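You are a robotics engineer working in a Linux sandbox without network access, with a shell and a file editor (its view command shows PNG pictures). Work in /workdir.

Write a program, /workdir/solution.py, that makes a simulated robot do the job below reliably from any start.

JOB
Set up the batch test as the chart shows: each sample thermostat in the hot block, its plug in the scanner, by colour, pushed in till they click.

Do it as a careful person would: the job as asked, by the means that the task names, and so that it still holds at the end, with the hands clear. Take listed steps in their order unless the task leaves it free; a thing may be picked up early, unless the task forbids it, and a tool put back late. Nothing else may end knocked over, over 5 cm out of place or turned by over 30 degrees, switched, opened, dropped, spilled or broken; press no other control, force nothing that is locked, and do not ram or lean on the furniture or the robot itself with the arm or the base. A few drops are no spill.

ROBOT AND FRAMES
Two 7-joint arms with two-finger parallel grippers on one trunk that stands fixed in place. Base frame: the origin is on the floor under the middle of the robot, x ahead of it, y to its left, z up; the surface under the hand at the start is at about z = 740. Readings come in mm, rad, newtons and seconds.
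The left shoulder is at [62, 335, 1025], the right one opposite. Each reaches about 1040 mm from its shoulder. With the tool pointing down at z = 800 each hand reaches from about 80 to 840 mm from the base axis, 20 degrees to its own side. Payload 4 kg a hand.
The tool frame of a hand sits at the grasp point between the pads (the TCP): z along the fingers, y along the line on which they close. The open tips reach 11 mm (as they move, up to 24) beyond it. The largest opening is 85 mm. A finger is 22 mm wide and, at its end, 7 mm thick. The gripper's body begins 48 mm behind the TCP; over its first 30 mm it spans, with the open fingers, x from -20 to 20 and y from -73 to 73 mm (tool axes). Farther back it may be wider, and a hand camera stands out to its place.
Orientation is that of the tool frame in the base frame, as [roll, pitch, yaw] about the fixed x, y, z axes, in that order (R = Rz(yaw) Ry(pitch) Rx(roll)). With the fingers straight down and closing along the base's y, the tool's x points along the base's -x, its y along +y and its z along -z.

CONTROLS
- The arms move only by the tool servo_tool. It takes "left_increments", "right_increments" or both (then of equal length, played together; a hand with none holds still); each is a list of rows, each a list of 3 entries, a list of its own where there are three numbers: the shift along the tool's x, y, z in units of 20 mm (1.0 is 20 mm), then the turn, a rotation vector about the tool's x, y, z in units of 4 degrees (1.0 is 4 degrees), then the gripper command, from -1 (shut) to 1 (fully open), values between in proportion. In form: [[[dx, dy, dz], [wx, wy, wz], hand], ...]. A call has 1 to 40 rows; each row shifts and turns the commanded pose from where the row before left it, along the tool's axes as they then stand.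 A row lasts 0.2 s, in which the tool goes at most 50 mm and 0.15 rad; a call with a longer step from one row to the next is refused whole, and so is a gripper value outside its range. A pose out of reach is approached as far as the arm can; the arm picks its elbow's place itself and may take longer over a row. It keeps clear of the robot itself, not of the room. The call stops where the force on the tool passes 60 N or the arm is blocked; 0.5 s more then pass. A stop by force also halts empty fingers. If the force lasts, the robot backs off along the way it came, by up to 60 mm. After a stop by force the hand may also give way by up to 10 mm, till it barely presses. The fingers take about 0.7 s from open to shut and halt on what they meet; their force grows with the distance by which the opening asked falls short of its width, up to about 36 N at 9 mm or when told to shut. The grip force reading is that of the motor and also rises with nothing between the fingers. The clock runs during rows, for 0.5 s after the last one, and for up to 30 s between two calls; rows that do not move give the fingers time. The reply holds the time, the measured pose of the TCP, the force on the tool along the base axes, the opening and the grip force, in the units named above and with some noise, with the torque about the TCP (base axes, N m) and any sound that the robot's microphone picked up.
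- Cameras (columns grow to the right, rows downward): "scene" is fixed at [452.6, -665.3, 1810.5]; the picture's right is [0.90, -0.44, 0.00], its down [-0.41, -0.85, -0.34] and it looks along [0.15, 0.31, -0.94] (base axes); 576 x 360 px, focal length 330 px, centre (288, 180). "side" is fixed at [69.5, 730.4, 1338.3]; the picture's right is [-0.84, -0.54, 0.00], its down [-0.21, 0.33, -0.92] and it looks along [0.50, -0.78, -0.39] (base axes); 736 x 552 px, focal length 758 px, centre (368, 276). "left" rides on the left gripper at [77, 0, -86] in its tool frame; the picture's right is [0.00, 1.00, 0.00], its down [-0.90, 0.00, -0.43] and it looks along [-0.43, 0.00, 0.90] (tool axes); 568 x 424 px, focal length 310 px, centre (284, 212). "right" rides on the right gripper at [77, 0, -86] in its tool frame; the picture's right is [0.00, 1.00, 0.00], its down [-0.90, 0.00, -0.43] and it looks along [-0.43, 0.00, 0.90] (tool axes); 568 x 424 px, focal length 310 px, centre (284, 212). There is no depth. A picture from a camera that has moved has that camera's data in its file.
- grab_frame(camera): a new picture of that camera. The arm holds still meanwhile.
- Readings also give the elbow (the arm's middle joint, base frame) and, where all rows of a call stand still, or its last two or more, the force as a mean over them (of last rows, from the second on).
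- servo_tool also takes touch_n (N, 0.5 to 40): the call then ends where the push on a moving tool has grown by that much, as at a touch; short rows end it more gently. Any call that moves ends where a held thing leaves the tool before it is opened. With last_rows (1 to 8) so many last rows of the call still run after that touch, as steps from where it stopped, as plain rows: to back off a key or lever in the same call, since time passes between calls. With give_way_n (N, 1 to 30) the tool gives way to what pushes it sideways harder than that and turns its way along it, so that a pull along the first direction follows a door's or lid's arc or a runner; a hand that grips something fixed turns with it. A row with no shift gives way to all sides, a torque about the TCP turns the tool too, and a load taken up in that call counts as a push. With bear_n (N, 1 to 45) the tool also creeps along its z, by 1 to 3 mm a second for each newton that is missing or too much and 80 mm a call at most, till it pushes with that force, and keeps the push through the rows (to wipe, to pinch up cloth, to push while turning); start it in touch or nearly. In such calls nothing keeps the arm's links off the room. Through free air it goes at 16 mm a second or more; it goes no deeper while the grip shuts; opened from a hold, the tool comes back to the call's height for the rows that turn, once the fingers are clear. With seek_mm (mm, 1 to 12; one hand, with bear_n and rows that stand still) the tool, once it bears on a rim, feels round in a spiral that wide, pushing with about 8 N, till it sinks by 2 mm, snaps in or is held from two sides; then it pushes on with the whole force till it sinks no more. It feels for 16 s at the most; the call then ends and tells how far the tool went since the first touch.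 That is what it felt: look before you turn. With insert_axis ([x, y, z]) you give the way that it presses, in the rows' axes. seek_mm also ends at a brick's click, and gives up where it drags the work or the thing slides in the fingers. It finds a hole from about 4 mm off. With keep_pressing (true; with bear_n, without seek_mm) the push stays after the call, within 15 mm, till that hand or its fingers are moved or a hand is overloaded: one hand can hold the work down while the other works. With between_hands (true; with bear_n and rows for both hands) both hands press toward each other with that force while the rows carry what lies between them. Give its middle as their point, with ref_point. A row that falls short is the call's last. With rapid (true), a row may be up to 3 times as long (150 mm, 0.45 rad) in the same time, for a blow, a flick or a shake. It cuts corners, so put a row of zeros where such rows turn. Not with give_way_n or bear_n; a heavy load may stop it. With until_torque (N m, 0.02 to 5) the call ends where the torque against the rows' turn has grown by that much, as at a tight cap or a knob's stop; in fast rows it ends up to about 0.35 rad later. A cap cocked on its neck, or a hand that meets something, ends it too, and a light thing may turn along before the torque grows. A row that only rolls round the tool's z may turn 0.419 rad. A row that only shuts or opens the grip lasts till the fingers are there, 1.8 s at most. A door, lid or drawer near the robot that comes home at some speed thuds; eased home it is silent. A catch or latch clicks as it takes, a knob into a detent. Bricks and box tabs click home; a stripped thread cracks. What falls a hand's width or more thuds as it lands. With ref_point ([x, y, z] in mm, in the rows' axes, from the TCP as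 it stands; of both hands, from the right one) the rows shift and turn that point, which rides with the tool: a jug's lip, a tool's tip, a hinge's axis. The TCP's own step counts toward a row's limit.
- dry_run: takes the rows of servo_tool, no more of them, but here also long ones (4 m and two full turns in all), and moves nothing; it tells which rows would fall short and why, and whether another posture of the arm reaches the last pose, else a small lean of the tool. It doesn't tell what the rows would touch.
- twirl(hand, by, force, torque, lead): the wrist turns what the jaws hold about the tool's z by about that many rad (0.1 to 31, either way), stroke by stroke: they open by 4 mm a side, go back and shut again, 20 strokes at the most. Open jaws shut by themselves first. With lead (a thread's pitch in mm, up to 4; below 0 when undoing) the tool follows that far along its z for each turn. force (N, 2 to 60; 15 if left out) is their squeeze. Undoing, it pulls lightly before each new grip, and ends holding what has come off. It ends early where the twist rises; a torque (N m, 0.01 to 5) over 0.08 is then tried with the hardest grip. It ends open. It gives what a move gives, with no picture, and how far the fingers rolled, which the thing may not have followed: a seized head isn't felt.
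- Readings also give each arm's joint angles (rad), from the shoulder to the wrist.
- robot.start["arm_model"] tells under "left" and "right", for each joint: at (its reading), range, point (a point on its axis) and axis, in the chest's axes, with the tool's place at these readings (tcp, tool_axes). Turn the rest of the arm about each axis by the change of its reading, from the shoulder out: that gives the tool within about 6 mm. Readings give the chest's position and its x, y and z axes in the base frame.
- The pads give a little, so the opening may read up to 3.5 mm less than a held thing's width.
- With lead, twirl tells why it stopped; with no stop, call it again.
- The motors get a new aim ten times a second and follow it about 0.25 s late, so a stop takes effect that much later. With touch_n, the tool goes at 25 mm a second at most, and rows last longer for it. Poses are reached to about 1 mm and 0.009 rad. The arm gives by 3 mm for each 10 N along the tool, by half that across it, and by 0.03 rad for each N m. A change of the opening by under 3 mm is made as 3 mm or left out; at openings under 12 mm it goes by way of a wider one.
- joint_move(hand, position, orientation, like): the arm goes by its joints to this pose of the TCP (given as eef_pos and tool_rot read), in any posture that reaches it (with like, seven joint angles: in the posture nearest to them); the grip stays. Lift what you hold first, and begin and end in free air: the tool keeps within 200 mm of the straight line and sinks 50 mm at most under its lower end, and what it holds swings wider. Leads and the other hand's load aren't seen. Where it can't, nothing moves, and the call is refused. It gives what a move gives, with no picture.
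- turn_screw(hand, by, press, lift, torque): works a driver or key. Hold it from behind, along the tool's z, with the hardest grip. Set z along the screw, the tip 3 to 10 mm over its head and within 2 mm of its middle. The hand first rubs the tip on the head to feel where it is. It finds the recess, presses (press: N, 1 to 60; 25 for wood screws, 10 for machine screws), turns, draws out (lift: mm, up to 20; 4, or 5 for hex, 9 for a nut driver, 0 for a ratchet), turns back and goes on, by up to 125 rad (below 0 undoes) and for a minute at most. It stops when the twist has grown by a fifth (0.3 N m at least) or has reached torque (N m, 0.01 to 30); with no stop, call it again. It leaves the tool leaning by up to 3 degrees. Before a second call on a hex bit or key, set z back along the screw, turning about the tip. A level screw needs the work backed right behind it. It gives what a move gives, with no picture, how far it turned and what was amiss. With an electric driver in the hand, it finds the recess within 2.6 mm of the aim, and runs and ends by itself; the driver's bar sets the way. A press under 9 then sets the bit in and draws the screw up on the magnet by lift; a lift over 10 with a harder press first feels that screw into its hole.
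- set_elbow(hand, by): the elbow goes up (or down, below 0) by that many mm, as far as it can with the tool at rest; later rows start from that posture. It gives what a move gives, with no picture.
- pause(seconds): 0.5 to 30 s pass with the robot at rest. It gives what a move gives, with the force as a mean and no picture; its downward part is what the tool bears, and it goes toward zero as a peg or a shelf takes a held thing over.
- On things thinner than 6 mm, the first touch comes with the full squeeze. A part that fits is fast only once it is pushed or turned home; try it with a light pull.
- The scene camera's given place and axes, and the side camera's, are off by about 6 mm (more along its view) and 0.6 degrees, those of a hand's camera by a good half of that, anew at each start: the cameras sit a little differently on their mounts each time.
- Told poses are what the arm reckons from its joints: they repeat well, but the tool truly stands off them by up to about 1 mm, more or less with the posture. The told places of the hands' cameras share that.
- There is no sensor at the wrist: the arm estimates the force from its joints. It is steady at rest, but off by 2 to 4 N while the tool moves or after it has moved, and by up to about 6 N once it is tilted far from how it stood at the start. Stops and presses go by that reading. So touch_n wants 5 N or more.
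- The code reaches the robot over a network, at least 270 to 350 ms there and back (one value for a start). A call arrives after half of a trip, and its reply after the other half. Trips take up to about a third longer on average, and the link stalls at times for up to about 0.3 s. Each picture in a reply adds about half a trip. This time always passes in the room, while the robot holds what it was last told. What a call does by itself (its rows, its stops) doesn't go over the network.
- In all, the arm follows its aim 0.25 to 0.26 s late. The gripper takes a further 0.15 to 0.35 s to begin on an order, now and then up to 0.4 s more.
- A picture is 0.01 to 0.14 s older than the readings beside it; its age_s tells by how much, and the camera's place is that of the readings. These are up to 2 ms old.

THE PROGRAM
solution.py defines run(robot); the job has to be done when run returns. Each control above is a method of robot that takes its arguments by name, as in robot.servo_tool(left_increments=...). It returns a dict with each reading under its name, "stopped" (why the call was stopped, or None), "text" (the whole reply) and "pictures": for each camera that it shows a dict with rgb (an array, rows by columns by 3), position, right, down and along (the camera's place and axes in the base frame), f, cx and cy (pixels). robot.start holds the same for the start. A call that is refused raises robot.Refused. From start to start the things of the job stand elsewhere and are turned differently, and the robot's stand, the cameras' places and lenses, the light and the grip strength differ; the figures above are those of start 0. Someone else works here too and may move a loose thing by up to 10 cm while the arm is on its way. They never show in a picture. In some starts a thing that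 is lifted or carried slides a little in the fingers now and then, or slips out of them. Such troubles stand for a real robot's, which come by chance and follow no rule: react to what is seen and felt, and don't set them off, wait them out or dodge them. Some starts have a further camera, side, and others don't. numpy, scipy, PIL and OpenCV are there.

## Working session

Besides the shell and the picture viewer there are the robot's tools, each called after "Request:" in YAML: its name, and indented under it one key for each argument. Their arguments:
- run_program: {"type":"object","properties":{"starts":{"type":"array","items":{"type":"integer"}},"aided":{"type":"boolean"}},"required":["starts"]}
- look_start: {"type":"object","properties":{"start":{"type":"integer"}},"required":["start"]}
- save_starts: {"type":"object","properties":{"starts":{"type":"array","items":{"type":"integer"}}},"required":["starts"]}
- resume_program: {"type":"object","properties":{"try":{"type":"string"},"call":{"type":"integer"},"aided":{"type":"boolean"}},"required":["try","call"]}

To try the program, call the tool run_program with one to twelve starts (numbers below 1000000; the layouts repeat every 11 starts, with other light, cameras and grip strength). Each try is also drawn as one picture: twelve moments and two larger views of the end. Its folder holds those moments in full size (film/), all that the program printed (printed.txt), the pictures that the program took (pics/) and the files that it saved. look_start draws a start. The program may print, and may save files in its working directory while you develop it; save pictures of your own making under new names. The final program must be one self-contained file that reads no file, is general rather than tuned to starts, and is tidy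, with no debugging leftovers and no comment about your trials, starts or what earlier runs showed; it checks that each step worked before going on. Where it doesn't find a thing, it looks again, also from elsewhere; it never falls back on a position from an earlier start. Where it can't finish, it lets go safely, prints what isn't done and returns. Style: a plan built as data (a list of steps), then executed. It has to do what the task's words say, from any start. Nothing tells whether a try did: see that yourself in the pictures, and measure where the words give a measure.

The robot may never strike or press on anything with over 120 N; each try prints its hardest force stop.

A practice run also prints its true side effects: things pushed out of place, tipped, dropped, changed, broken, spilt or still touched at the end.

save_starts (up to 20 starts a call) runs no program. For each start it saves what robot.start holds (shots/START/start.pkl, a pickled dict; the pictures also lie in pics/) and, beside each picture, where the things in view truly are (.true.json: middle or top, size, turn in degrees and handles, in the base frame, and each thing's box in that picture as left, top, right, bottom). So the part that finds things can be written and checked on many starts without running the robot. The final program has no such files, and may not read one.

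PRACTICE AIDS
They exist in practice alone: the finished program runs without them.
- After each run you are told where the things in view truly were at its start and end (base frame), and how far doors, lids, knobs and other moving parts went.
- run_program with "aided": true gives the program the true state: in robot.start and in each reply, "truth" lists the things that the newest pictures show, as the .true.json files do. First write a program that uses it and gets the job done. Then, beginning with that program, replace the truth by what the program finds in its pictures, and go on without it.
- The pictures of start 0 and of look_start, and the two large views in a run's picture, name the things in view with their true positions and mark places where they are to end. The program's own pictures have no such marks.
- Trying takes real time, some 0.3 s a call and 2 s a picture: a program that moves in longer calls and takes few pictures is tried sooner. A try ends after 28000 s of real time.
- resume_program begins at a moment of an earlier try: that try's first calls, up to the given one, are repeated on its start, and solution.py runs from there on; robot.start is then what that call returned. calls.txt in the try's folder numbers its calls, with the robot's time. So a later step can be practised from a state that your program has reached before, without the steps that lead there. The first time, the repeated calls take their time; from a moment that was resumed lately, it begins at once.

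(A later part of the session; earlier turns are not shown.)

```bash
cd /workdir && cat src/p4_bench.py
```

```text
# ----------------------------------------------------------------------------- what is known of the bench

HOVER = 85.0               # height of the last look above a grasp
CARRY_HEIGHTS = (62.0, 130.0)
DRAW_HEIGHT = 22.0
APPROACH_GAP = 7.0         # between a nose and the panel before it is pushed in
PIVOT = 14.0               # an end gripped askew turns about a point this far behind the front of its body

# The fingers shut at tool; what they then hold has the frame held, which is led along route.
Grip = namedtuple("Grip", "cost tool opening held")
Route = namedtuple("Route", "cost poses chain")
Move = namedtuple("Move", "hand name grip route home")


def block_distance(points, low, high):
    """Distance of each point from a block that lies along the axes."""
    return np.linalg.norm(np.maximum(np.maximum(np.subtract(low, points), np.subtract(points, high)), 0), axis=-1)


def end_outline(kind):
    """Points on the body, nose and boot of an end."""
    shape = SHAPES[kind]
    body = corners(np.linspace(-shape.length, 0, 6), np.linspace(-0.5, 0.5, 4) * shape.width,
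                   np.array([-0.3, 0.5]) * shape.height)
    nose = corners((shape.nose / 2, shape.nose), np.array([-1, 0, 1]) * (8 if kind == "thermostat" else 2), (2,))
    return np.vstack([body, nose, corners((-shape.length - 4, -shape.length - 8), (-2, 2), (2,))])


OUTLINES = {kind: end_outline(kind) for kind in KINDS}


def fingers_at(pose, front, bottom, tilt, width):
    """The tool's pose with the fingers shut to a width about a level frame's x axis.

    Their foremost corners lie at x = front, their lowest ones at z = bottom."""
    rotation = hand_down(yaw_of(pose), tilt)
    tips = apply(pose, (front - 11 * np.cos(tilt), 0, bottom + 11 * np.sin(tilt)))
    return frame(tips - tip_reach(width) * rotation[:, 2], rotation)


def carried(grip, poses):
    """The tool's poses that bring what it holds to these poses."""
    return [pose @ inverse(grip.held) @ grip.tool for pose in poses]


def nearest(points, others):
    """The least distance between two sets of points of the plan view."""
    return np.abs(np.subtract.outer(np.ravel(points), np.ravel(others))).min(initial=999)


class Bench:
    """Where the boxes, the ends and the cords were last seen."""

    def __init__(self, hot_block):
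        self.panels = both_panels(hot_block)
        self.ends, self.plugged, self.courses = {}, set(), {}
        self.cells = np.where(np.vectorize(off_boxes)(PLAN_VIEW) == PLAN_VIEW, UNSEEN, BARE)

    def place(self, point, z=0.0, yaw=0.0):
        """A level frame at a point of the plan view."""
        return self.panels["thermostat"] @ level_frame(point.real, point.imag, z, yaw)

    def point(self, pose, ahead=0.0):
        """A frame's origin, or a point on its x axis, in the plan view."""
        return complex(*apply(inverse(self.panels["thermostat"]) @ pose, (ahead, 0, 0))[:2])

    def heading(self, pose):
        return yaw_of(inverse(self.panels["thermostat"]) @ pose)

    def socket(self, name):
        return socket_frame(self.panels[name[1]], name[1], name[0])

    def pose_of(self, name):
        """Where an end is, or None if that is not known."""
        return self.socket(name) if name in self.plugged else self.ends[name].pose if name in self.ends else None

    def note(self, picture):
        """Take in a picture; returns the loose ends that it shows well, by name."""
        solids = [box_corners(self.panels[kind], kind, 1.0) for kind in KINDS]
        solids += [end_corners(self.socket(name), name[1]) for name in self.plugged]
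        scene = Scene(picture, self.panels["thermostat"], solids)
        found = scene.find_ends([name for name in NAMES if name not in self.plugged])
        found = {name: end for name, end in found.items() if self.room(end.pose[None, :3, 3]) > 0}
        for name, end in list(self.ends.items()):
            if scene.shows(end_corners(end.pose, name[1]), picture.focal):
                del self.ends[name]
        plain = {name: end for name, end in found.items() if scene.shows(end_corners(end.pose, name[1]), picture.focal)}
        for name, end in found.items():
            if end.score + 0.25 * (name in plain) > self.ends.get(name, end._replace(score=0)).score:
                self.ends[name] = end
        seen, cells = scene.cords([*found.values(), *self.ends.values()])
        self.cells[seen] = cells[seen]
        self.cells[(cells == BARE) & ((GRID[..., 0] < BENCH_FRONT) | (GRID[..., 1] < BENCH_RIGHT))] = UNSEEN
        self.courses.clear()
        return plain

    def foresee(self, name, chain):
        """Take a lead to lie along a chain that begins at the named end, until a picture tells better."""
        index = COLOURS.index(name[0])
        self.cells[self.cells == index] = BARE
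        self.cells.flat[cell_at(evenly(chain[2:-2], 600))] = index
        for one, points in ((name, chain), (partner(name), chain[::-1])):
            pose = self.pose_of(one)
            if one not in self.plugged and (pose is None or abs(self.point(pose) - points[0]) > 10):
                self.ends[one] = self.end_along(one, points)
        self.courses.clear()

    def end_along(self, name, chain):
        """The end that a chain begins with, as a guess."""
        return End(name, self.place(chain[0], SHAPES[name[1]].height / 2, np.angle(chain[0] - chain[2])), 0.0)

    def course(self, name):
        """A lead's chain from the named end on, and the colours of the cords that lie across it."""
        if name not in self.courses:
            first, last = sorted((name, partner(name)), key=lambda one: (one not in self.plugged, one not in self.ends))
            start, goal = self.pose_of(first), self.pose_of(last)
            if start is None:
                raise Trouble("neither end of its lead is to be seen")
            path = follow_cord(self.cells, name[0], self.point(start, -BOOT - 3),
                               None if goal is None else self.point(goal, -BOOT - 3))
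            cord = evenly(ndimage.uniform_filter1d(PLAN_VIEW.flat[path], 5, mode="nearest"), LINKS - 3)
            fronts = self.point(start), cord[-1] + BOOT * np.exp(1j * np.angle(cord[-1] - cord[-3])) if goal is None else self.point(goal)
            chain = np.concatenate([evenly([fronts[0], cord[0]], 3)[:2], cord, evenly([cord[-1], fronts[1]], 3)[1:]])
            across = {colour for k, colour in enumerate(COLOURS) if colour != name[0] and np.sum(self.cells.flat[path] == k) > 1}
            self.courses[first], self.courses[last] = (chain, across), (chain[::-1], across)
        return self.courses[name]

    def cords(self, colours):
        """The points of the plan view that have a cord of one of these colours on them."""
        return PLAN_VIEW[np.isin(self.cells, [COLOURS.index(colour) for colour in colours])]

    def middles(self, colour):
        """The middles of the loose ends that are not of this colour."""
        return np.array([self.point(end.pose, -8) for name, end in self.ends.items() if name[0] != colour])

    def room(self, points):
        """How far the nearest of these points is from a box, the chart or an end that is plugged in."""
        least = np.inf
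        for kind, box in BOXES.items():
            local = apply(inverse(self.panels[kind]), points)
            least = min(least, block_distance(local, (0, -box.half_width, 0), (box.depth, box.half_width, BOX_HEIGHT)).min())
            low = local[(local[:, 2] < BOX_HEIGHT) & (local[:, 0] > -70)]
            for name in self.plugged if len(low) else ():
                if name[1] == kind:
                    y, half = socket_frame(np.eye(4), kind, name[0])[1, 3], SHAPES[kind].width / 2
                    least = min(least, block_distance(low, (-BOOT - 2, y - half, 35), (0, y + half, SOCKET_HEIGHT + 6)).min())
        local = apply(inverse(self.panels["thermostat"]), points)
        local[:, 0] -= 0.45 * np.maximum(local[:, 2] - 100, 0)
        return min(least, block_distance(local, (125, -375, 0), (500, 95, 380)).min())

    def hand_room(self, tools, opening):
        """The least room of the hand in these poses."""
        return min(self.room(apply(tool, hand_points(round(opening)))) for tool in tools)

    def in_sight(self, tool, points):
        """Whether nothing fixed stands between the camera of a hand and these points."""
        camera = apply(tool, CAMERA_MOUNT)
        return self.room(np.vstack([points + (camera - points) * share for share in np.linspace(0.05, 1, 30)])) > 1.5


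# ----------------------------------------------------------------------------- choosing moves

class Planner(Bench):
    """Works out how to take each end, which way to carry it, and what that would do to the others."""

    def things_near(self, point, name, own_cord):
        """Points, with weights, on the cords and the other loose ends round a point of the plan view."""
        parts = [(apply(end.pose, OUTLINES[other[1]]), 2.0) for other, end in self.ends.items()
                 if (other != name or not own_cord) and abs(self.point(end.pose) - point) < 90]
        for colour in COLOURS if own_cord else set(COLOURS) - {name[0]}:
            cord = self.cords([colour])
            cord = cord[np.abs(cord - point) < 70]
            heights = np.full(len(cord), 3.2)
            for other in self.plugged:         # a cord sinks to the bench only some way from its socket
                if other[0] == colour:
                    heights = np.maximum(heights, SOCKET_HEIGHT - 0.4 * np.abs(cord - self.point(self.socket(other), -BOOT)))
            parts.append((apply(self.panels["thermostat"], np.column_stack([cord.real, cord.imag, heights])), 0.25))
        return np.vstack([points for points, _ in parts]), np.concatenate([np.full(len(points), weight) for points, weight in parts])

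    @staticmethod
    def clutter(things, tool, opening, width):
        """How much of these things the fingers would meet as they come down and shut to a width."""
        points, weights = things
        x, y, z = apply(inverse(tool), points).T
        depth = tip_reach(opening) - z
        lean = np.maximum(depth, 0) * np.hypot(*tool[:2, 2]) / -tool[2, 2]
        return weights[(x > -12.5) & (x < 12.5 + lean) & (depth > -0.6)
                       & (np.abs(y) > width / 2 - 2) & (np.abs(y) < opening / 2 + 11 + 0.4 * depth)].sum()

    def crossed(self, end):
        """Whether another lead's cord passes over or under an end's body."""
        for colour in set(COLOURS) - {end.name[0]}:
            local = (self.cords([colour]) - self.point(end.pose, -13)) * np.exp(-1j * self.heading(end.pose))
            sides = local.imag[(np.abs(local.real) < 16) & (np.abs(local.imag) < 18)]
            if min(np.sum(sides > 6), np.sum(sides < -6)) > 3:
                return True
        return False

    def grips(self, end, tilts=(15, 20, 25, 30, 35, 40, 45)):
        """Ways to take an end by its body that keep the hand off the boxes, best first."""
        kind, options = end.name[1], []
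        shape, things = SHAPES[kind], self.things_near(self.point(end.pose), end.name, True)
        crossed = 12 * self.crossed(end)
        for swing, tilt, gap in itertools.product((0, 20, -20, 40, -40, 55, -55), tilts, (7, 4)):
            held = end.pose @ level_frame(-PIVOT, 0, 0, np.radians(swing)) @ frame((PIVOT, 0, 0))
            opening = 2 * (np.abs(apply(inverse(held) @ end.pose, OUTLINES[kind])[:, 1]).max() + gap)
            for rise in (0.8, 4.0) if tilt <= 25 else (0.8,):        # the higher grip passes over cords on the bench
                tool = fingers_at(held, -3, rise - shape.height / 2, np.radians(tilt), shape.width)
                if (swing == 0 or tilt <= 35) and self.hand_room([tool], opening) > 4:
                    cost = abs(tilt - 20) / 5 + (swing != 0) * (4 + abs(swing) / 12) + (7 - gap) / 2 + (rise > 1) * 1.5
                    options.append(Grip(cost + crossed + self.clutter(things, tool, opening, shape.width), tool, opening, held))
        return sorted(options, key=lambda grip: grip.cost)

    def crowding(self, colour, chain):
        """How ill the end that a chain begins with would lie for being taken, from 0 upward."""
        middle = (chain[0] + chain[1]) / 2
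        edge = min(middle.real - BENCH_FRONT, middle.imag - BENCH_RIGHT)
        return (ramp(self.room(self.place(middle, 10)[None, :3, 3]), 80, 45) + 2 * ramp(edge, 55, 15)
                + ramp(nearest(middle, self.middles(colour)), 55, 25) + 0.7 * ramp(nearest(middle, chain[6:]), 35, 12)
                + ramp(nearest(middle, self.cords(set(COLOURS) - {colour})), 40, 12))

    def disturbance(self, colour, shapes, heights):
        """How much a part of a lead that is dragged through these shapes would upset the loose things."""
        moving = np.abs(np.diff(shapes, axis=0)) > 3
        grounded = np.arange(shapes.shape[1]) * LINK >= 1.2 * np.reshape(heights, (-1, 1))
        swept = shapes[1:][moving & grounded]
        cost = sum(ramp(nearest(middle, swept), 18, 8) + ramp(nearest(middle, shapes[-1]), 32, 12)
                   for middle in self.middles(colour))
        trail = shapes[1:, -1][moving[:, -1]]
        return (cost + ramp(nearest(trail, self.middles(colour)), 35, 15)
                + 0.7 * ramp(nearest(trail, self.cords(set(COLOURS) - {colour})), 14, 4))

    def ways_home(self, name, pose):
        """Ways of an end from the bench, along a lane in front of the boxes, to before its socket, as (cost, poses)."""
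        start, yaw, socket = self.point(pose), self.heading(pose), self.socket(name)
        goal, middle = self.point(socket), -BOX_SPACING / 2
        outward = 20 * np.sign(start.imag - middle) * (start.real > -30 and abs(start.imag - middle) > 270)
        lanes = (-120, -75, -170) if abs(start.imag - goal.imag) > 150 else (-70, -110)
        for lane, height in itertools.product(lanes, CARRY_HEIGHTS):
            poses = [self.place(start, CARRY_HEIGHTS[0], yaw)]
            if start.real > -60 or abs(start.imag - goal.imag) > 150:
                aside = complex(lane, start.imag + outward)
                poses += [self.place((3 * start + aside) / 4, height, yaw), self.place(aside, height, yaw)]
            poses += [self.place(goal + lane, height), self.place(goal - 50, CARRY_HEIGHTS[0]),
                      socket @ frame((-SHAPES[name[1]].nose - APPROACH_GAP, 0, 0))]
            doubles_back = start.real > 0          # low over its own cord, it would throw a loop in it
            yield 0.05 * lanes.index(lane) + 0.2 * (doubles_back != (height > CARRY_HEIGHTS[0])), poses

    def routes_home(self, name):
        """The ways home of a loose end, the one that does least harm first."""
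        colour, pose, chain = name[0], self.ends[name].pose, self.course(name)[0]
        routes = []
        for cost, poses in self.ways_home(name, pose):
            way = between([pose] + poses + [self.socket(name)], 15, 0.4)
            shapes = drag(chain[2:], [self.point(step, -BOOT) for step in way])
            cost += self.disturbance(colour, shapes, [step[2, 3] - pose[2, 3] for step in way])
            after = np.concatenate([self.point(self.socket(name)) - np.array([0, LINK]), shapes[-1]])
            trailed = abs(after[-1] - chain[-1])
            if partner(name) in self.plugged:
                cost += np.abs(shapes[:, -1] - chain[-1]).max() / 30
            else:
                cost += 0.7 * ramp(nearest(after[-1], after[:-7]), 32, 12)
                cost += trailed / 300 + ramp(trailed, 15, 50) * self.crowding(colour, after[::-1])
            routes.append(Route(cost, poses, after))
        return sorted(routes, key=lambda route: route.cost)

    def reaches(self, hand, grip, poses):
        """Whether a hand can come down for a grip and lead what it holds through these poses."""
        return in_reach(hand, [shifted(grip.tool, (0, 0, HOVER + 40)), grip.tool] + carried(grip, poses))

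    def move_home(self, name, hands):
        """The best way to carry a loose end to its socket, or None."""
        beyond = self.socket(name) @ frame((12, 0, 0))
        options = itertools.product(self.grips(self.ends[name]), self.routes_home(name), hands)
        for grip, route, hand in sorted(options, key=lambda o: o[0].cost + 6 * o[1].cost + 2 * hands.index(o[2])):
            if self.reaches(hand, grip, route.poses + [beyond]):
                return Move(hand, name, grip, route, True)
        return None

    def pinches(self, name, chain, link):
        """Ways to pinch a lead's cord at a point of its chain, best first."""
        things, options = self.things_near(chain[link], name, False), []
        along = np.angle(chain[link - 1] - chain[link + 1])
        for swing, flip, tilt in itertools.product((0, 25, -25, 50, -50), (0, 180), (10, 25, 40)):
            held, opening = self.place(chain[link], 0, along + np.radians(swing + flip)), 24 + abs(swing) / 5
            tool = fingers_at(held, 17, -0.6, np.radians(tilt), 0)
            if self.hand_room([tool], opening) > 4:
                turn = abs(wrap(self.heading(held)))
                options.append(Grip(abs(swing) / 20 + tilt / 25 + turn / 2 + self.clutter(things, tool, opening, 0), tool, opening, held))
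        return sorted(options, key=lambda grip: grip.cost)

    def pulls(self, name, chain, link):
        """Ways to pull a pinched point of a lead's chain so that the named end trails to a free place."""
        for x, y in itertools.product((-120, -155, -190, -215), np.arange(-240, 241, 40)):
            goal = complex(x, chain[link].imag + y)
            way = evenly([chain[link], goal], int(abs(goal - chain[link]) / 15) + 2)[1:]
            ahead, behind = drag(chain[link::-1], way), drag(chain[link:], way)
            after = np.concatenate([ahead[-1, ::-1], behind[-1, 1:]])
            trailed = abs(after[-1] - chain[-1])
            taut = partner(name) in self.plugged and abs(goal - chain[-3]) > (LINKS - link - 7) * LINK
            if abs(after[0] - chain[0]) > 35 and not taut and BENCH_RIGHT + 15 < goal.imag < 440:
                cost = len(way) / 25 + link / 20 + abs(np.angle(after[0] - after[2])) / 4 + 1.5 * self.crowding(name[0], after)
                cost += self.disturbance(name[0], ahead, 0) + self.disturbance(name[0], behind, 0)
                cost += ramp(trailed, 15, 50) * self.crowding(name[0], after[::-1])
                yield cost, goal - chain[link], after

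    def move_by_cord(self, name, hands):
        """The best way to draw an end by its cord to where a hand can take it, or None."""
        chain, options = self.course(name)[0], []
        for link in range(4, 16):
            pinches = [grip for grip in self.pinches(name, chain, link) if grip.cost < 8
                       and any(self.reaches(hand, grip, []) for hand in hands)]
            on_bench = chain[link].real > BENCH_FRONT + 10 and chain[link].imag > BENCH_RIGHT + 10
            if pinches and on_bench and nearest(chain[link], self.cords([name[0]])) < 3:
                options += [(cost + pinches[0].cost / 5, pull, after, pinches) for cost, pull, after in self.pulls(name, chain, link)]
        for cost, pull, after, pinches in sorted(options, key=lambda option: option[0])[:120]:
            end = self.end_along(name, after)
            later = itertools.product(hands, (20, 35), self.ways_home(name, end.pose))
            if not any(self.reaches(hand, Grip(0, fingers_at(end.pose, -3, -4, np.radians(tilt), 18), 0, end.pose), poses)
                       for hand, tilt, (_, poses) in later):
                continue
            offset = self.panels["thermostat"][:3, :2] @ (pull.real, pull.imag)
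            for grip, hand in itertools.product(pinches[:6], hands):
                poses = [shifted(grip.held, share * offset + (0, 0, z)) for share, z in ((0, DRAW_HEIGHT), (1, DRAW_HEIGHT), (1, 4))]
                if self.reaches(hand, grip, poses) and self.hand_room(between(carried(grip, poses), 30, 1), grip.opening) > 4:
                    return Move(hand, name, grip, Route(cost, poses, after), False)
        return None

    def next_move(self, name, hands, patience):
        """Carry the end home if a grip costs no more than patience; else first draw it to a better place."""
        home = self.move_home(name, hands) if name in self.ends else None
        if home is not None and home.grip.cost <= patience:
            return home
        return self.move_by_cord(name, hands) or home

    def awkwardness(self, name):
        """How ill it suits to plug in the named end next."""
        if name not in self.ends:
            return 0.0 if name in self.plugged else 1.5
        chain, across = self.course(name)
        on_top = across | {other[0] for other, end in self.ends.items()
                           if other[0] != name[0] and nearest(self.point(end.pose, -10), evenly(chain, 150)) < 9}
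        cost = self.routes_home(name)[0].cost + 1.5 * sum(any((colour, kind) in self.ends for kind in KINDS) for colour in on_top)
        cost += min([grip.cost for grip in self.grips(self.ends[name], (15, 30))] + [12]) / 25
        goal = self.point(self.socket(name))
        blocked = [nearest(self.point(end.pose, -10), goal - np.array([20, 45, 70])) for other, end in self.ends.items() if other != name]
        cost += 1.5 * np.sum(ramp(np.array(blocked), 75, 25))
        if partner(name) in self.plugged:
            return cost - 0.4
        curls = (goal.imag - chain[-1].imag) * (1 if name[1] == "thermostat" else -1) < 0
        return cost + 0.6 * curls
```

```bash
cd /workdir && cat src/p5_job.py; cat dev_tail.py; cat view.py
```

```text
# ----------------------------------------------------------------------------- doing the job

SAFE_HEIGHT = BENCH_HEIGHT + 150
SURVEY_SPOTS = (-110 - 20j, -110 - 300j, -70 - 530j, 90 - 530j, -70 + 240j, 90 + 250j)
ANY_SIDE = (0, 0.6, -0.6, 1.2, -1.2)
PUSH_LIMIT = 48.0
SEATED = -2.0              # an end that stands farther out of its socket than this is not home
PATIENCE = 13.0


def view_of(target, distance, heading, tilt):
    """The tool's pose from which its camera sees a place just ahead of the fingers."""
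    rotation = hand_down(heading, tilt)
    sight = rotation @ rot(1, 0.15) @ CAMERA_LOOK
    return frame(target - distance * sight - rotation @ CAMERA_MOUNT, rotation)


def parking_place(hand):
    side = 1 if hand == "left" else -1
    return frame((330, side * 600, 1060), hand_down(side * 0.4, 0))


class Job:
    """The actions that the plan is made of."""

    def __init__(self, robot):
        self.robot, self.bench = robot, None
        self.arms = {hand: Arm(robot, hand) for hand in HANDS}
        self.mounts = {hand: np.zeros(6) for hand in HANDS}
        self.views, self.calibrated, self.parked, self.working = [], set(), set(), "right"
        self.done, self.patience = set(), dict.fromkeys(NAMES, PATIENCE)

    # ------------------------------------------------------------------ getting about

    def hands(self):
        """Both hands, the one at work first."""
        return sorted(HANDS, key=lambda hand: hand != self.working)

    def travel(self, hand, pose):
        """Bring an empty hand to a pose, over the top of everything, with the other one out of the way."""
        for other in HANDS:
            if other != hand:
                self.park(other)
        self.parked.discard(hand)
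        self.working = hand
        self.fly(self.arms[hand], pose)
        return self.arms[hand]

    def fly(self, arm, pose):
        def raised(low):
            high = shifted(low, (0, 0, max(0, SAFE_HEIGHT - low[2, 3])))
            return [high, shifted(high, -max(0, self.bench.point(low).real) * self.bench.panels["plug"][:3, 0])]

        arm.ask_opening(FULL_OPENING)
        leaving, arriving = raised(arm.aim), raised(pose)[::-1] + [pose]
        short = np.linalg.norm(pose[:2, 3] - arm.aim[:2, 3]) < 60 and self.bench.hand_room(between([arm.aim, pose], 20, 0.2), FULL_OPENING) > 5
        way = [pose] if short else leaving + arriving
        if not arm.can_follow(way) or arm.move(*way):
            arm.move(*raised(arm.aim))
            arm.swing_to(arriving[0] if in_reach(arm.hand, arriving[:1]) else arriving[1])
            stopped = arm.move(*arriving[1:])
            if stopped:
                raise Trouble(f"the {arm.hand} hand did not get to its place: {stopped}")

    def park(self, hand):
        if hand not in self.parked:
            if self.bench is None:
                self.arms[hand].swing_to(parking_place(hand))
            else:
                self.fly(self.arms[hand], parking_place(hand))
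            self.parked.add(hand)

    def stand_clear(self):
        for hand in HANDS:
            self.park(hand)

    # ------------------------------------------------------------------ looking

    def find_boxes(self):
        """Place the boxes roughly from whichever cameras show them, then closely with a hand's camera."""
        self.stand_clear()
        cameras = self.robot.start["pictures"]
        pictures = [Picture(data) for data in cameras.values()]
        pictures += [Picture(self.robot.grab_frame(camera=camera)["pictures"][camera]) for camera in cameras if camera not in HANDS]
        for _, hot_block in guess_station(pictures):
            self.bench, self.views = Planner(hot_block), []
            try:
                return self.calibrate(min(HANDS, key=lambda hand: np.linalg.norm(self.bench.panels["plug"][:3, 3] - SHOULDERS[hand])))
            except Trouble:
                self.stand_clear()
        raise Trouble("the hot block and the scanner are not to be seen")

    def calibrate(self, hand):
        """Measure the boxes' places, and how the hand's camera sits, from several sides."""
        if hand in self.calibrated:
            return
        bench = self.bench
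        kinds = sorted(KINDS, key=lambda kind: np.linalg.norm(bench.panels[kind][:3, 3] - SHOULDERS[hand]))
        for kind in kinds[:1] if self.calibrated else kinds:
            panel = bench.panels[kind]
            for swing, tilts in ((55, (30, 45)), (20, (55, 45)), (-20, (55, 45)), (-55, (30, 45)), (0, (15, 25, 35))):
                poses = [view_of(apply(panel, (0, y, 80)), 200, yaw_of(panel) + np.radians(swing), np.radians(tilt))
                         for y in (0, 50, -50) for tilt in tilts]
                pose = next((pose for pose in poses if in_reach(hand, [pose])), None)
                if pose is not None and (kind == kinds[0] or abs(swing) == 20):
                    self.views.append((hand, self.travel(hand, pose).picture()))
        panels, mounts = bench.panels, self.mounts
        for search in (16, 6, 3):
            panels, mounts, marks, misfit = adjust_station(self.views, panels, mounts, search)
        print(" calibration", hand, marks, round(misfit, 2), np.round(mounts[hand], 1), [np.round([*panel[:3, 3], np.degrees(yaw_of(panel))], 2) for panel in panels.values()])  # dev
        if misfit > 0.8 or min(marks.values()) < 8:
            raise Trouble("the labels of the boxes are not where they were expected")
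        bench.panels, self.mounts = panels, mounts
        self.calibrated.add(hand)

    def picture_from(self, hand, pose):
        self.calibrate(hand)
        return self.travel(hand, pose).picture().correct(self.mounts[hand])

    def picture_of(self, target, distance, swings, tilts, hands):
        """A picture of a place by the first of these hands that can get a clear sight of it, or None."""
        heading = yaw_of(self.bench.panels["thermostat"])
        for hand, tilt, swing in itertools.product(hands, tilts, swings):
            pose = view_of(target, distance, heading + swing, np.radians(tilt))
            if in_reach(hand, [pose]) and self.bench.hand_room([pose], FULL_OPENING) > 15 and self.bench.in_sight(pose, target):
                return self.picture_from(hand, pose)
        return None

    def look_at(self, point, distance, swings=ANY_SIDE, hands=None):
        """Look down on a point of the plan view; returns the loose ends that are seen well."""
        target = self.bench.place(point)[:3, 3]
        hands = hands or sorted(HANDS, key=lambda hand: np.linalg.norm(target - SHOULDERS[hand]) - 200 * (hand == self.working))
        picture = self.picture_of(target, distance, swings, (20, 30, 10, 40, 50), hands)
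        return self.bench.note(picture) if picture else {}

    def survey(self):
        """Map the leads."""
        for spot in SURVEY_SPOTS:
            self.look_at(spot, 300)

    def search(self, name):
        """Look for a loose end: from several sides where its cord leads, then all over the bench."""
        bench = self.bench
        for swings in (ANY_SIDE, (1.0, 1.5), (-1.0, -1.5)):
            if name not in bench.ends and bench.pose_of(partner(name)) is not None:
                tip = off_boxes(bench.course(name)[0][1])
                self.look_at(tip + 10 * np.exp(1j * np.angle(tip - complex(500, -BOX_SPACING / 2))), 250, swings)
        for spot in SURVEY_SPOTS:
            if name not in bench.ends:
                self.look_at(spot, 280)

    def depths(self, kind, colours):
        """How far the ends of these colours stand out of their sockets (below 0), as seen; None for an empty socket."""
        sockets = {colour: self.bench.socket((colour, kind)) for colour in colours}
        target = np.mean([apply(socket, (-15, 0, 12)) for socket in sockets.values()], axis=0)
        picture = self.picture_of(target, 185, (0, 0.25, -0.25), (30, 25, 35, 40), self.hands())
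        if picture is None:
            raise Trouble(f"no hand can look at the {BOXES[kind].name}")
        self.bench.note(picture)
        scene = Scene(picture, self.bench.panels["thermostat"])
        fits = {colour: scene.slide_fit((colour, kind), socket, -13, 3) for colour, socket in sockets.items()}
        print(" depths", kind, {colour: (float(depth), round(float(score), 2)) for colour, (depth, score) in fits.items()})  # dev
        return {colour: depth if score > 0.2 else None for colour, (depth, score) in fits.items()}

    # ------------------------------------------------------------------ handling a lead

    def confirm(self, move, fussy):
        """Look closely at what a move is to grip.  Returns the move brought up to date, or None if it no longer fits."""
        bench, name, grip = self.bench, move.name, move.grip
        hover, was = shifted(grip.tool, (0, 0, HOVER)), bench.ends.get(name)
        spots = end_corners(was.pose, name[1]) if move.home else apply(grip.held, corners((-8, 8), (-8, 8), (2,)))
        clutter = bench.clutter(bench.things_near(bench.point(grip.held), name, move.home), grip.tool, grip.opening, 13)
        if bench.in_sight(hover, spots):
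            seen = bench.note(self.picture_from(move.hand, hover))
        else:
            seen = self.look_at(bench.point(grip.held, -10), 200, ANY_SIDE + (1.8, -1.8), [move.hand])
        if move.home:
            if name not in seen:
                bench.ends.pop(name, None)
                self.look_at(bench.point(was.pose), 280)
                return None
            change = seen[name].pose @ inverse(was.pose)
            if abs(bench.point(seen[name].pose, -PIVOT) - bench.point(was.pose, -PIVOT)) > 12 or abs(yaw_of(change)) > 0.25:
                return None
            grip = grip._replace(tool=change @ grip.tool, held=change @ grip.held)
        elif nearest(bench.point(grip.held), bench.cords([name[0]])) > 4:
            return None
        clutter -= bench.clutter(bench.things_near(bench.point(grip.held), name, move.home), grip.tool, grip.opening, 13)
        if (fussy and clutter < -2) or bench.hand_room([grip.tool], grip.opening) < 2:
            return None
        return move._replace(grip=grip)

    def line_up(self, name):
        """Choose the next move for an end and hover over it, once a look has confirmed it."""
        for attempt in range(6):
            self.search(name)
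            move = self.bench.next_move(name, self.hands(), self.patience[name])
            if move is None:
                raise Trouble("no hand can get at it" if name in self.bench.ends else "it is nowhere to be seen")
            print(" ", name, "plan", move.hand, "home" if move.home else "DRAW", np.round(self.bench.point(move.grip.held)), "heading %.0f" % np.degrees(self.bench.heading(move.grip.held)), "tilt %.0f" % np.degrees(np.arccos(-move.grip.tool[2, 2])), "opening %.0f cost %.1f route %.2f" % (move.grip.opening, move.grip.cost, move.route.cost), np.round([self.bench.point(p) for p in move.route.poses[1:-1]]), "z %.0f" % (move.route.poses[1][2, 3] - 740))  # dev
            move = self.confirm(move, fussy=attempt < 3)
            if move is not None:
                hover = shifted(move.grip.tool, (0, 0, HOVER))
                arm = self.arms[move.hand]
                if np.linalg.norm(arm.aim[:3, 3] - hover[:3, 3]) > 20 or np.linalg.norm(turn_between(arm.aim, hover)) > 0.3:
                    self.travel(move.hand, hover)
                way = [move.grip.tool] + carried(move.grip, move.route.poses)
                if not arm.can_follow(way):
                    arm.swing_to(hover)
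                if arm.can_follow(way):
                    return move
                self.patience[name] -= 7
        raise Trouble("it does not stay in sight and in reach")

    def shut_on(self, arm, grip):
        """Come down from above and shut the fingers."""
        arm.set_opening(grip.opening)
        stopped = arm.move(shifted(grip.tool, (0, 0, 45)), shifted(grip.tool, (0, 0, 16)), step=15)
        if not stopped:
            arm.move(grip.tool, step=4, touch_n=8)
        if arm.pose[2, 3] > grip.tool[2, 3] + 2.5:
            raise Trouble("the fingers met something on the way down")
        arm.set_opening(0)

    def let_go(self, arm, opening):
        """Open the fingers and draw them back and up."""
        arm.set_opening(opening)
        back = arm.aim @ frame((0, 0, -15))
        arm.move(back, shifted(back, (0, 0, 60)), step=15)

    def draw(self, move):
        """Pinch the cord and pull it, so that the end trails to a free place."""
        arm = self.arms[move.hand]
        try:
            self.shut_on(arm, move.grip)
            if arm.opening > 7:
                raise Trouble(f"the fingers shut to {arm.opening:.1f} mm on its cord")
            stopped = arm.move(*carried(move.grip, move.route.poses), step=12)
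            print("  drawn", stopped, arm.opening, arm.force)  # dev
        finally:
            self.let_go(arm, max(arm.opening + 8, 22))
        self.bench.foresee(move.name, move.route.chain)
        self.look_at(move.route.chain[2], 280)
        if stopped:
            raise Trouble(f"drawing its cord: {stopped}")

    def pick_up(self, move):
        """Grip an end and lift it.  Returns the grip as it came out."""
        arm, grip, shape = self.arms[move.hand], move.grip, SHAPES[move.name[1]]
        self.shut_on(arm, grip)
        if not shape.width - 2.7 < arm.opening < shape.width + 1.5:
            raise Trouble(f"the fingers shut to {arm.opening:.1f} mm on it")
        aside = (inverse(arm.pose) @ grip.held)[1, 3]
        grip = grip._replace(tool=shifted(arm.pose, aside * arm.pose[:3, 1]))
        stopped = arm.move(*carried(grip, move.route.poses[:1]), step=20)
        if stopped:
            raise Trouble(f"lifting it: {stopped}")
        scene = Scene(arm.picture().correct(self.mounts[move.hand]), self.bench.panels["thermostat"])
        ahead, score = scene.slide_fit(move.name, arm.pose @ inverse(grip.tool) @ grip.held, -12, 12)
        print("  in hand", ahead, round(score, 2), arm.opening)  # dev
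        return grip._replace(held=grip.held @ frame((ahead, 0, 0))) if score > 0.1 and abs(ahead) > 1.5 else grip

    def press(self, arm, axis, home, rim):
        """Push toward the tool's pose home, in short steps that give way sideways, till it clicks or goes no farther.

        Returns how far the tool got past home (below 0: short of it)."""
        for _ in range(22):
            depth, force = axis[:3, 0] @ (arm.pose[:3, 3] - home[:3, 3]), axis[:3, :3].T @ arm.force
            print("   push", np.round(axis[:3, :3].T @ (arm.pose[:3, 3] - home[:3, 3]), 1), np.round(force, 1), arm.opening, arm.clicked)  # dev
            if arm.clicked or depth > 3 or -force[0] > (20 if depth < rim else PUSH_LIMIT):
                break
            ease = np.sign(force[1:]) * np.maximum(np.abs(force[1:]) - 2, 0) / 5
            arm.move(shifted(arm.aim, axis[:3, :3] @ (3, *np.clip(ease, -1.5, 1.5))), step=2, loaded=True)
        arm.move(arm.pose, step=5, loaded=True)
        return depth

    def insert(self, arm, name, grip):
        """Push the held end into its socket, feeling for the socket if the nose meets its rim."""
        socket, nose = self.bench.socket(name), SHAPES[name[1]].nose
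        home, = carried(grip, [socket @ frame((0, 0, 0.3))])
        arm.clicked = False
        arm.move(shifted(home, -(nose + 2) * socket[:3, 0]), step=3)
        arm.move(shifted(home, -(nose - 4) * socket[:3, 0]), step=2, loaded=True)
        if self.press(arm, socket, home, 2.5 - nose) < 2.5 - nose and not arm.clicked:
            arm.seek(socket[:3, 0])
            if socket[:3, 0] @ (arm.pose[:3, 3] - home[:3, 3]) < 4 - nose and not arm.clicked:
                raise Trouble("its nose did not find the socket")

    def put_down(self, arm, grip):
        """Lay whatever the fingers hold on the bench, away from the panels."""
        pose = arm.pose @ inverse(grip.tool) @ grip.held
        point, height = self.bench.point(pose), pose[2, 3] - BENCH_HEIGHT
        if arm.opening > 6 and height > 15:
            if off_boxes(point + 90) != point + 90 and point.real < 15:
                point = complex(-120, point.imag)
            arm.move(*carried(grip, [self.bench.place(point, z, self.bench.heading(pose)) for z in (height, 22)]), step=15)
            arm.move(shifted(arm.aim, (0, 0, -15)), step=4, touch_n=6)
        return point

    def take_home(self, move):
        """Carry an end to its socket and push it in."""
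        arm, name, grip = self.arms[move.hand], move.name, move.grip
        try:
            grip = self.pick_up(move)
            stopped = arm.move(*carried(grip, move.route.poses[1:]), step=20, turn=0.1)
            if stopped or arm.opening < 6:
                raise Trouble(f"carrying it: {stopped or 'it slipped out'}")
            arm.picture()  # dev
            self.insert(arm, name, grip)
        except Trouble:
            point = self.put_down(arm, grip)
            self.let_go(arm, max(arm.opening + 8, grip.opening))
            del self.bench.ends[name]
            self.look_at(point, 280)
            raise
        self.let_go(arm, SHAPES[name[1]].width + 10)
        del self.bench.ends[name]
        self.bench.plugged.add(name)
        self.bench.foresee(name, move.route.chain)

    def push_from_behind(self, name, depth):
        """Shut the fingers round the boot of an end that stands in its socket, and push on the back of its body."""
        socket, shape = self.bench.socket(name), SHAPES[name[1]]
        for hand, tilt in itertools.product(self.hands(), np.radians((20, 30, 40))):
            home = fingers_at(socket, -shape.length, -1 - 22 * np.sin(tilt), tilt, 6)
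            start = shifted(home, (depth - 2.5) * socket[:3, 0])
            if in_reach(hand, [shifted(start, (0, 0, HOVER)), start, shifted(home, 15 * socket[:3, 0])]):
                self.calibrate(hand)
                arm = self.travel(hand, shifted(start, (0, 0, HOVER)))
                arm.clicked = False
                arm.set_opening(26)
                if not (arm.move(shifted(start, (0, 0, 25)), step=15) or arm.move(start, step=4, touch_n=8)):
                    arm.set_opening(4)
                    self.press(arm, socket, home, -99)
                self.let_go(arm, 24)
                return
        raise Trouble("no hand can get behind it")

    def plug_in(self, name):
        """Get one end into its socket, so that it is heard to click and seen to be home."""
        bench, (colour, kind) = self.bench, name
        for _ in range(4):
            if name in bench.plugged:
                break
            move = self.line_up(name)
            self.patience[name] += -7 if move.home else 10
            if move.home:
                self.take_home(move)
            else:
                self.draw(move)
        else:
            raise Trouble("it could not be drawn to where a hand can take it")
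        for pushes_left in (2, 1, 0):
            clicked, depth = self.arms[self.working].clicked, self.depths(kind, [colour])[colour]
            if depth is None and not clicked:
                bench.plugged.remove(name)
                raise Trouble("it did not stay in its socket")
            if clicked and (depth is None or depth > SEATED):
                self.done.add(name)
                return
            if pushes_left:
                self.push_from_behind(name, depth)
        raise Trouble("it does not click")

    def inspect(self):
        """See that every end that was plugged in is still home; returns the steps that put the others right."""
        steps = []
        for kind in KINDS:
            for colour, depth in self.depths(kind, COLOURS).items():
                name = (colour, kind)
                if name in self.done and (depth is None or depth < SEATED):
                    depth = self.depths(kind, [colour])[colour]
                    if depth is None or depth < SEATED:
                        print("INSPECT", name, depth)  # dev
                        self.done.remove(name)
                        steps.append(Step("plug_in", (name,)))
                    if depth is None:
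                        self.bench.plugged.remove(name)
        for arm in self.arms.values():
            arm.clicked = False
        return steps


# ----------------------------------------------------------------------------- the plan

Step = namedtuple("Step", "action arguments failures", defaults=((), 0))
ATTEMPTS = 4


def make_plan():
    return ([Step("find_boxes"), Step("survey")]
            + [Step("plug_in", (name,)) for name in NAMES]
            + [Step("inspect"), Step("inspect"), Step("stand_clear")])


def take_next(plan, job):
    """The next step.  The ends may be plugged in in any order, so the least awkward one goes first."""
    free = list(itertools.takewhile(lambda step: step.action == "plug_in", plan))
    step = min(free, key=lambda step: job.bench.awkwardness(*step.arguments) + 0.5 * step.failures, default=plan[0])
    print(" order", [(s.arguments[0][0][0] + s.arguments[0][1][0], round(job.bench.awkwardness(*s.arguments), 2)) for s in free])  # dev
    plan.remove(step)
    return step


def run(robot):
    job, plan = Job(robot), make_plan()
    while plan:
        step = take_next(plan, job)
        try:
            plan[:0] = getattr(job, step.action)(*step.arguments) or []
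        except (Trouble, robot.Refused) as trouble:
            print(f"{step.action} {' '.join(itertools.chain(*step.arguments))}: {trouble}")
            if step.failures + 1 < ATTEMPTS:
                plan.insert(0, step._replace(failures=step.failures + 1))
            elif step.action == "find_boxes":
                plan = plan[-1:]
    missing = [" ".join(name) for name in NAMES if name not in job.done]
    print("Not done: " + ", ".join(missing) if missing else "All twelve ends are plugged in.")


# ============================================================================= development only
import pickle as _pickle, sys as _sys, traceback as _traceback
_plain_run = run


class _Logged:
    def __init__(self, robot):
        self._robot, self.start, self.Refused, self.n, self.pics, self.log = robot, robot.start, robot.Refused, 0, 0, []

    def __getattr__(self, name):
        def call(**k):
            reply = getattr(self._robot, name)(**k)
            self.n += 1
            names, f = [], _sys._getframe(1)
            while f and f.f_code.co_name != "run":
                names.append(f.f_code.co_name); f = f.f_back
            self.log.append((self.n, name, names[::-1], k, {a: b for a, b in reply.items() if a not in ("pictures", "text")}))
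            hand = k.get("hand") or k.get("camera") or ("left" if "left_increments" in k else "right")
            if name == "dry_run":
                if "every row" not in reply["text"]:
                    print("   .%d dry_run" % self.n, names[1], reply["text"][:260])
            elif name == "grab_frame":
                self.pics += 1
                pic = dict(reply["pictures"][k["camera"]]); pic["state"] = self.log[-1][4]; pic["names"] = names; pic["hand"] = hand
                job = _JOB[0]
                if job.bench is not None:
                    pic["job"] = dict(panels=job.bench.panels, mounts=job.mounts, plugged=set(job.bench.plugged), ends={a: tuple(b) for a, b in job.bench.ends.items()})
                pic["rgb"] = cv2.imencode(".png", np.asarray(pic["rgb"]))[1]
                _pickle.dump(pic, open("p%03d.pkl" % self.n, "wb"))
                print("   .%d picture" % self.n, hand, "/".join(names[::-1][:4]), reply.get("time"))
            elif reply.get("stopped") or reply.get("heard") or name == "joint_move" or "pick_up" in names[:3] and "set_opening" in names:
                print("   .%d" % self.n, name, hand, "/".join(names[::-1]), reply.get("time"), reply.get(hand + "_eef_pos"), reply.get(hand + "_opening"),
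                      reply.get(hand + "_joint angles") if name == "joint_move" else reply.get(hand + "_wrist_force"), str(reply.get("stopped"))[:150], reply.get("heard"))
            return reply
        return call


_JOB = []
_plain_init = Job.__init__


def _init(self, robot):
    _JOB[:] = [self]
    _plain_init(self, robot)


Job.__init__ = _init


def run(robot):
    np.set_printoptions(suppress=True, linewidth=200)
    logged = _Logged(robot)
    out, _sys.stdout = _sys.stdout, open("dev.txt", "w", buffering=1)
    try:
        _plain_run(logged)
    except Exception:
        print("CRASH", _traceback.format_exc())
    finally:
        _sys.stdout.close()
        _sys.stdout = out
        _pickle.dump(logged.log, open("log.pkl", "wb"))
        text = open("dev.txt").read()
        lines = [line[:110] for line in text.split("\n") if line and line[0] not in " ."]
        print("\n".join(lines[-8:]), text[text.find("CRASH"):][-500:] if "CRASH" in text else "")
"""view.py RUN n n n ... [--raw] [--crop] : montage of logged pictures with detections"""
from lib import *
import pickle,sys,glob
from mont import mont
from t5 import draw
def load(run,n):
    p=pickle.load(open(glob.glob(f'runs/{run}*/p{n:03d}.pkl')[0],'rb')); p['rgb']=cv2.imdecode(p['rgb'],1); return p
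def log(run): return pickle.load(open(glob.glob(f'runs/{run}*/log.pkl')[0],'rb'))
def picture(run,n,L=None):
    p=load(run,n); h=p['hand']; L=L or log(run)
    st=[e[4] for e in L[:n] if h+'_eef_pos' in e[4]][-1]
    pic=Picture(p,frame(st[h+'_eef_pos'],Rotation.from_euler('xyz',st[h+'_tool_rot']).as_matrix()),st[h+'_opening'])
    if 'job' in p: pic.correct(p['job']['mounts'][h])
    return pic,p
def numbers(run): return sorted(int(f.split('/')[-1][1:-4]) for f in glob.glob(f'runs/{run}*/p[0-9]*.pkl'))
if __name__=='__main__':
    run=sys.argv[1]; out=[]; L=log(run)
    for n in [int(a) for a in sys.argv[2:] if a.isdigit()]:
        pic,p=picture(run,n,L)
        if '--raw' in sys.argv: im=pic.rgb[...,::-1].astype(np.uint8).copy()
        else:
            sc=Scene(pic,p['job']['panels'],p['job']['plugged']); im=draw(pic,sc.find_ends(),sc)
        if '--crop' in sys.argv: im=cv2.resize(im[130:342,142:426],None,fx=2,fy=2,interpolation=cv2.INTER_CUBIC)
        cv2.putText(im,'%d %s'%(n,p['names'][1]),(5,15),0,.5,(255,255,255)); out.append(im)
    mont(out,'v/a.png',3 if len(out)!=4 else 2)
```

```bash
cd /workdir && cat t5.py planview.py mont.py t10.py; ls runs; ls runs/008_start12* | head -30; nproc; free -g
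```

```text
from lib import *
import pickle,json,time,sys
from mont import mont
np.set_printoptions(precision=1,suppress=True,linewidth=170)
def tool_of(p): 
    B=np.array([p['right'],p['down'],p['along']]).T
    Rm=B@np.array([[0,1,0],[-.903,0,-.43],[-.43,0,.903]]); return frame(p['position']-Rm@CAMERA_MOUNT,Rm)
def draw(pic,ends,sc=None):
    im=pic.rgb[...,::-1].astype(np.uint8).copy()
    if sc is not None:
        cs,_=cv2.findContours(sc.hidden.astype(np.uint8),cv2.RETR_LIST,cv2.CHAIN_APPROX_NONE); cv2.drawContours(im,cs,-1,(255,255,0),1)
    for e in ends:
        s=SHAPES[e.kind]
        q=pic.project(apply(e.pose,[(-s.length,-s.width/2,s.height/2),(0,-s.width/2,s.height/2),(s.nose,0,0),(0,s.width/2,s.height/2),(-s.length,s.width/2,s.height/2)]))
        cv2.polylines(im,[(q*16).astype(np.int32)],True,(255,0,255),1,cv2.LINE_AA,4)
        cv2.putText(im,'%s%s %.2f'%(e.colour[0],e.kind[0],e.score),tuple((q[2]+[6,6]).astype(int)),0,.4,(0,255,255))
    return im
if __name__=='__main__':
    x=pickle.load(open('cal0.pkl','rb')); panels=both_panels(level_frame(724.5,-195.6,740,0))
    T={t['name'].split()[0]+t['name'].split()[-1]:t for t in json.load(open('shots/0/pics/000_left.true.json'))['things']}
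    out=[]
    for f,h in [('002_start0/s001','left'),('002_start0/s003','left'),('002_start0/s004','left'),('002_start0/s009','right'),('002_start0/s010','right'),('002_start0/s012','right'),('003_start0/s019','right'),('003_start0/s021','right'),('004_start0/s001','right')]:
        p=pickle.load(open('runs/'+f+'.pkl','rb'))
        pic=Picture(p,tool_of(p),p['state'][h+'_opening']).correct(x[:6] if h=='right' else x[7:13])
        t=time.time(); sc=Scene(pic,panels); ends=sc.find_ends(); print(f,'%.1f'%(time.time()-t))
        for e in ends:
            if e.colour+e.kind in T:
                t=T[e.colour+e.kind]; s=SHAPES[e.kind]
                print('  ',e.colour,e.kind,'%.2f'%e.score,apply(inverse(e.pose),t['centre'])-[(s.nose-s.length)/2,0,0],'%.1f'%np.degrees(wrap(yaw_of(e.pose)-np.radians(t['yaw']+90))))
        out.append(draw(pic,ends,sc))
    mont(out,'v/a.png',3)
"""planview.py RUN [first last] : plan mosaic of logged pictures"""
from lib import *
import view,sys
from mont import mont
def mosaic(run,ns,cell=1.0):
    L=view.log(run)
    G=np.dstack(np.meshgrid(np.arange(200,-260,-cell),np.arange(460,-700,-cell),[0.0],indexing='ij'))
    out=np.zeros(G.shape,np.float32); best=np.full(G.shape[:2],1e9)
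    pan=view.load(run,view.numbers(run)[-1])['job']
    for n in ns:
        pic,p=view.picture(run,n,L); pic.correct(pan['mounts'][p['hand']])
        sc=Scene(pic,pan['panels'])
        W=apply(pan['panels']['thermostat'],G+(0,0,2)); px=pic.project(W)
        d=np.linalg.norm(W-pic.pose[:3,3],axis=2); d=d*d/(pic.pose[2,3]-740)
        ok=pic.inside(px,2)&(sample(sc.hidden.astype(np.float32),px)<.1)&(d<best)
        out[ok]=sample(pic.rgb,px)[ok]; best[ok]=d[ok]
    return np.ascontiguousarray(out[...,::-1].astype(np.uint8))
if __name__=='__main__':
    ims=[]
    for run in sys.argv[1:]:
        ns=[n for n in view.numbers(run) if 'survey' in view.load(run,n)['names'] and n<70]
        im=mosaic(run,ns,1.3); cv2.putText(im,run,(400,20),0,.6,(255,255,255)); ims.append(im)
    mont(ims,'v/a.png',2)
import cv2,numpy as np,sys
def mont(files,out,cols=3,scale=1.0):
    ims=[cv2.imread(f) if isinstance(f,str) else f for f in files]
    h=max(i.shape[0] for i in ims if i is not None);w=max(i.shape[1] for i in ims if i is not None)
    rows=(len(ims)+cols-1)//cols
    M=np.zeros((rows*h,cols*w,3),np.uint8)
    for k,i in enumerate(ims):
        if i is None: continue
        M[(k//cols)*h:(k//cols)*h+i.shape[0],(k%cols)*w:(k%cols)*w+i.shape[1]]=i
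    if scale!=1: M=cv2.resize(M,None,fx=scale,fy=scale,interpolation=cv2.INTER_AREA if scale<1 else cv2.INTER_CUBIC)
    cv2.imwrite(out,M)
from lib import *
import pickle,json,glob,time,sys
np.set_printoptions(precision=0,suppress=True,linewidth=170)
P={0:(724.5,-195.6,0),1:(725,52,0),2:(585,-438,-45),5:(585,-438,-45),3:(656,-368,-45),8:(656,-368,-45),4:(724,153,0),9:(724,153,0),6:(725,102,0),7:(725,102,0),10:(725,102,0)}
def bench_of(i):
    x,y,a=P[i%11]; b=Bench(level_frame(x,y,740,np.radians(a)))
    for f in glob.glob(f'shots/{i}/pics/*.true.json'):
        for t in json.load(open(f))['things']:
            c,k=t['name'].split()[0],t['name'].split()[-1]
            if k in KINDS:
                s=SHAPES[k]; b.ends[c,k]=End(c,k,level_frame(*t['centre'][:2],740+s.height/2,np.radians(t['yaw']+90))@frame(((s.length-s.nose)/2,0,0)),1)
    return b
if __name__=='__main__':
  for i in range(11):
    b=bench_of(i); hands=['right','left']; t0=time.time(); out=[]
    todo=list(b.ends)
    while todo:
        todo.sort(key=b.awkwardness); name=todo.pop(0)
        for _ in range(4):
            m=b.next_move(name,hands)
            if m is None: out.append('!!'+name[0][0]+name[1][0]); break
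            hands.sort(key=lambda h:h!=m.hand)
            s='%s%s:%s%.0f'%(m.end.colour[0],m.end.kind[0],m.hand[0].upper(),np.degrees(np.arccos(-m.tool[2,2])))
            o=(m.end.colour,other_kind(m.end.kind))
            if o in b.ends:
                pose=b.ends[o].pose; place=apply(pose,(-10,0,0)); yaw=yaw_of(pose)
                for p in between([m.end.pose]+m.route,15,1):
                    pull=(p[:3,3]-place)*(1,1,0); L=np.linalg.norm(pull)
                    if L>CORD_SPAN+1: place=place+pull*(1-CORD_SPAN/L); yaw=np.arctan2(-pull[1],-pull[0])
                b.ends[o]=b.ends[o]._replace(pose=level_frame(*place,yaw)@frame((10,0,0)))
            if m.home: out.append(s); b.plugged.add(name); del b.ends[name]; break
            q=b.spot(m.route[-1]); p=b.spot(m.end.pose)
            out.append('['+s+' sw%.0f (%.0f,%.0f)->(%.0f,%.0f,%.0f)]'%(np.degrees(wrap(yaw_of(m.tool)-yaw_of(m.end.pose))),p[0],p[1],q[0],q[1],np.degrees(q[3])))
            b.ends[m.end[:2]]=m.end._replace(pose=shifted(m.route[-1],(0,0,-1.5)))
    print(i,'%.1fs'%(time.time()-t0),' '.join(out))
002_start0
003_start0
004_start0
006_start0
007_start0
007_start7
008_start12
008_start13
008_start16
008_start17
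008_start20
008_start21
009_start3
009_start4
009_start8
calls.txt
film
film.png
log.pkl
p005.pkl
p008.pkl
p011.pkl
p014.pkl
p017.pkl
p020.pkl
p023.pkl
p026.pkl
p029.pkl
p032.pkl
p035.pkl
p038.pkl
p043.pkl
p046.pkl
p049.pkl
p052.pkl
p055.pkl
p058.pkl
p061.pkl
p070.pkl
p072.pkl
p085.pkl
p088.pkl
p095.pkl
p097.pkl
p110.pkl
2
               total        used        free      shared  buff/cache   available
Mem:               3           0           3           0           0           3
Swap:              0           0           0
```

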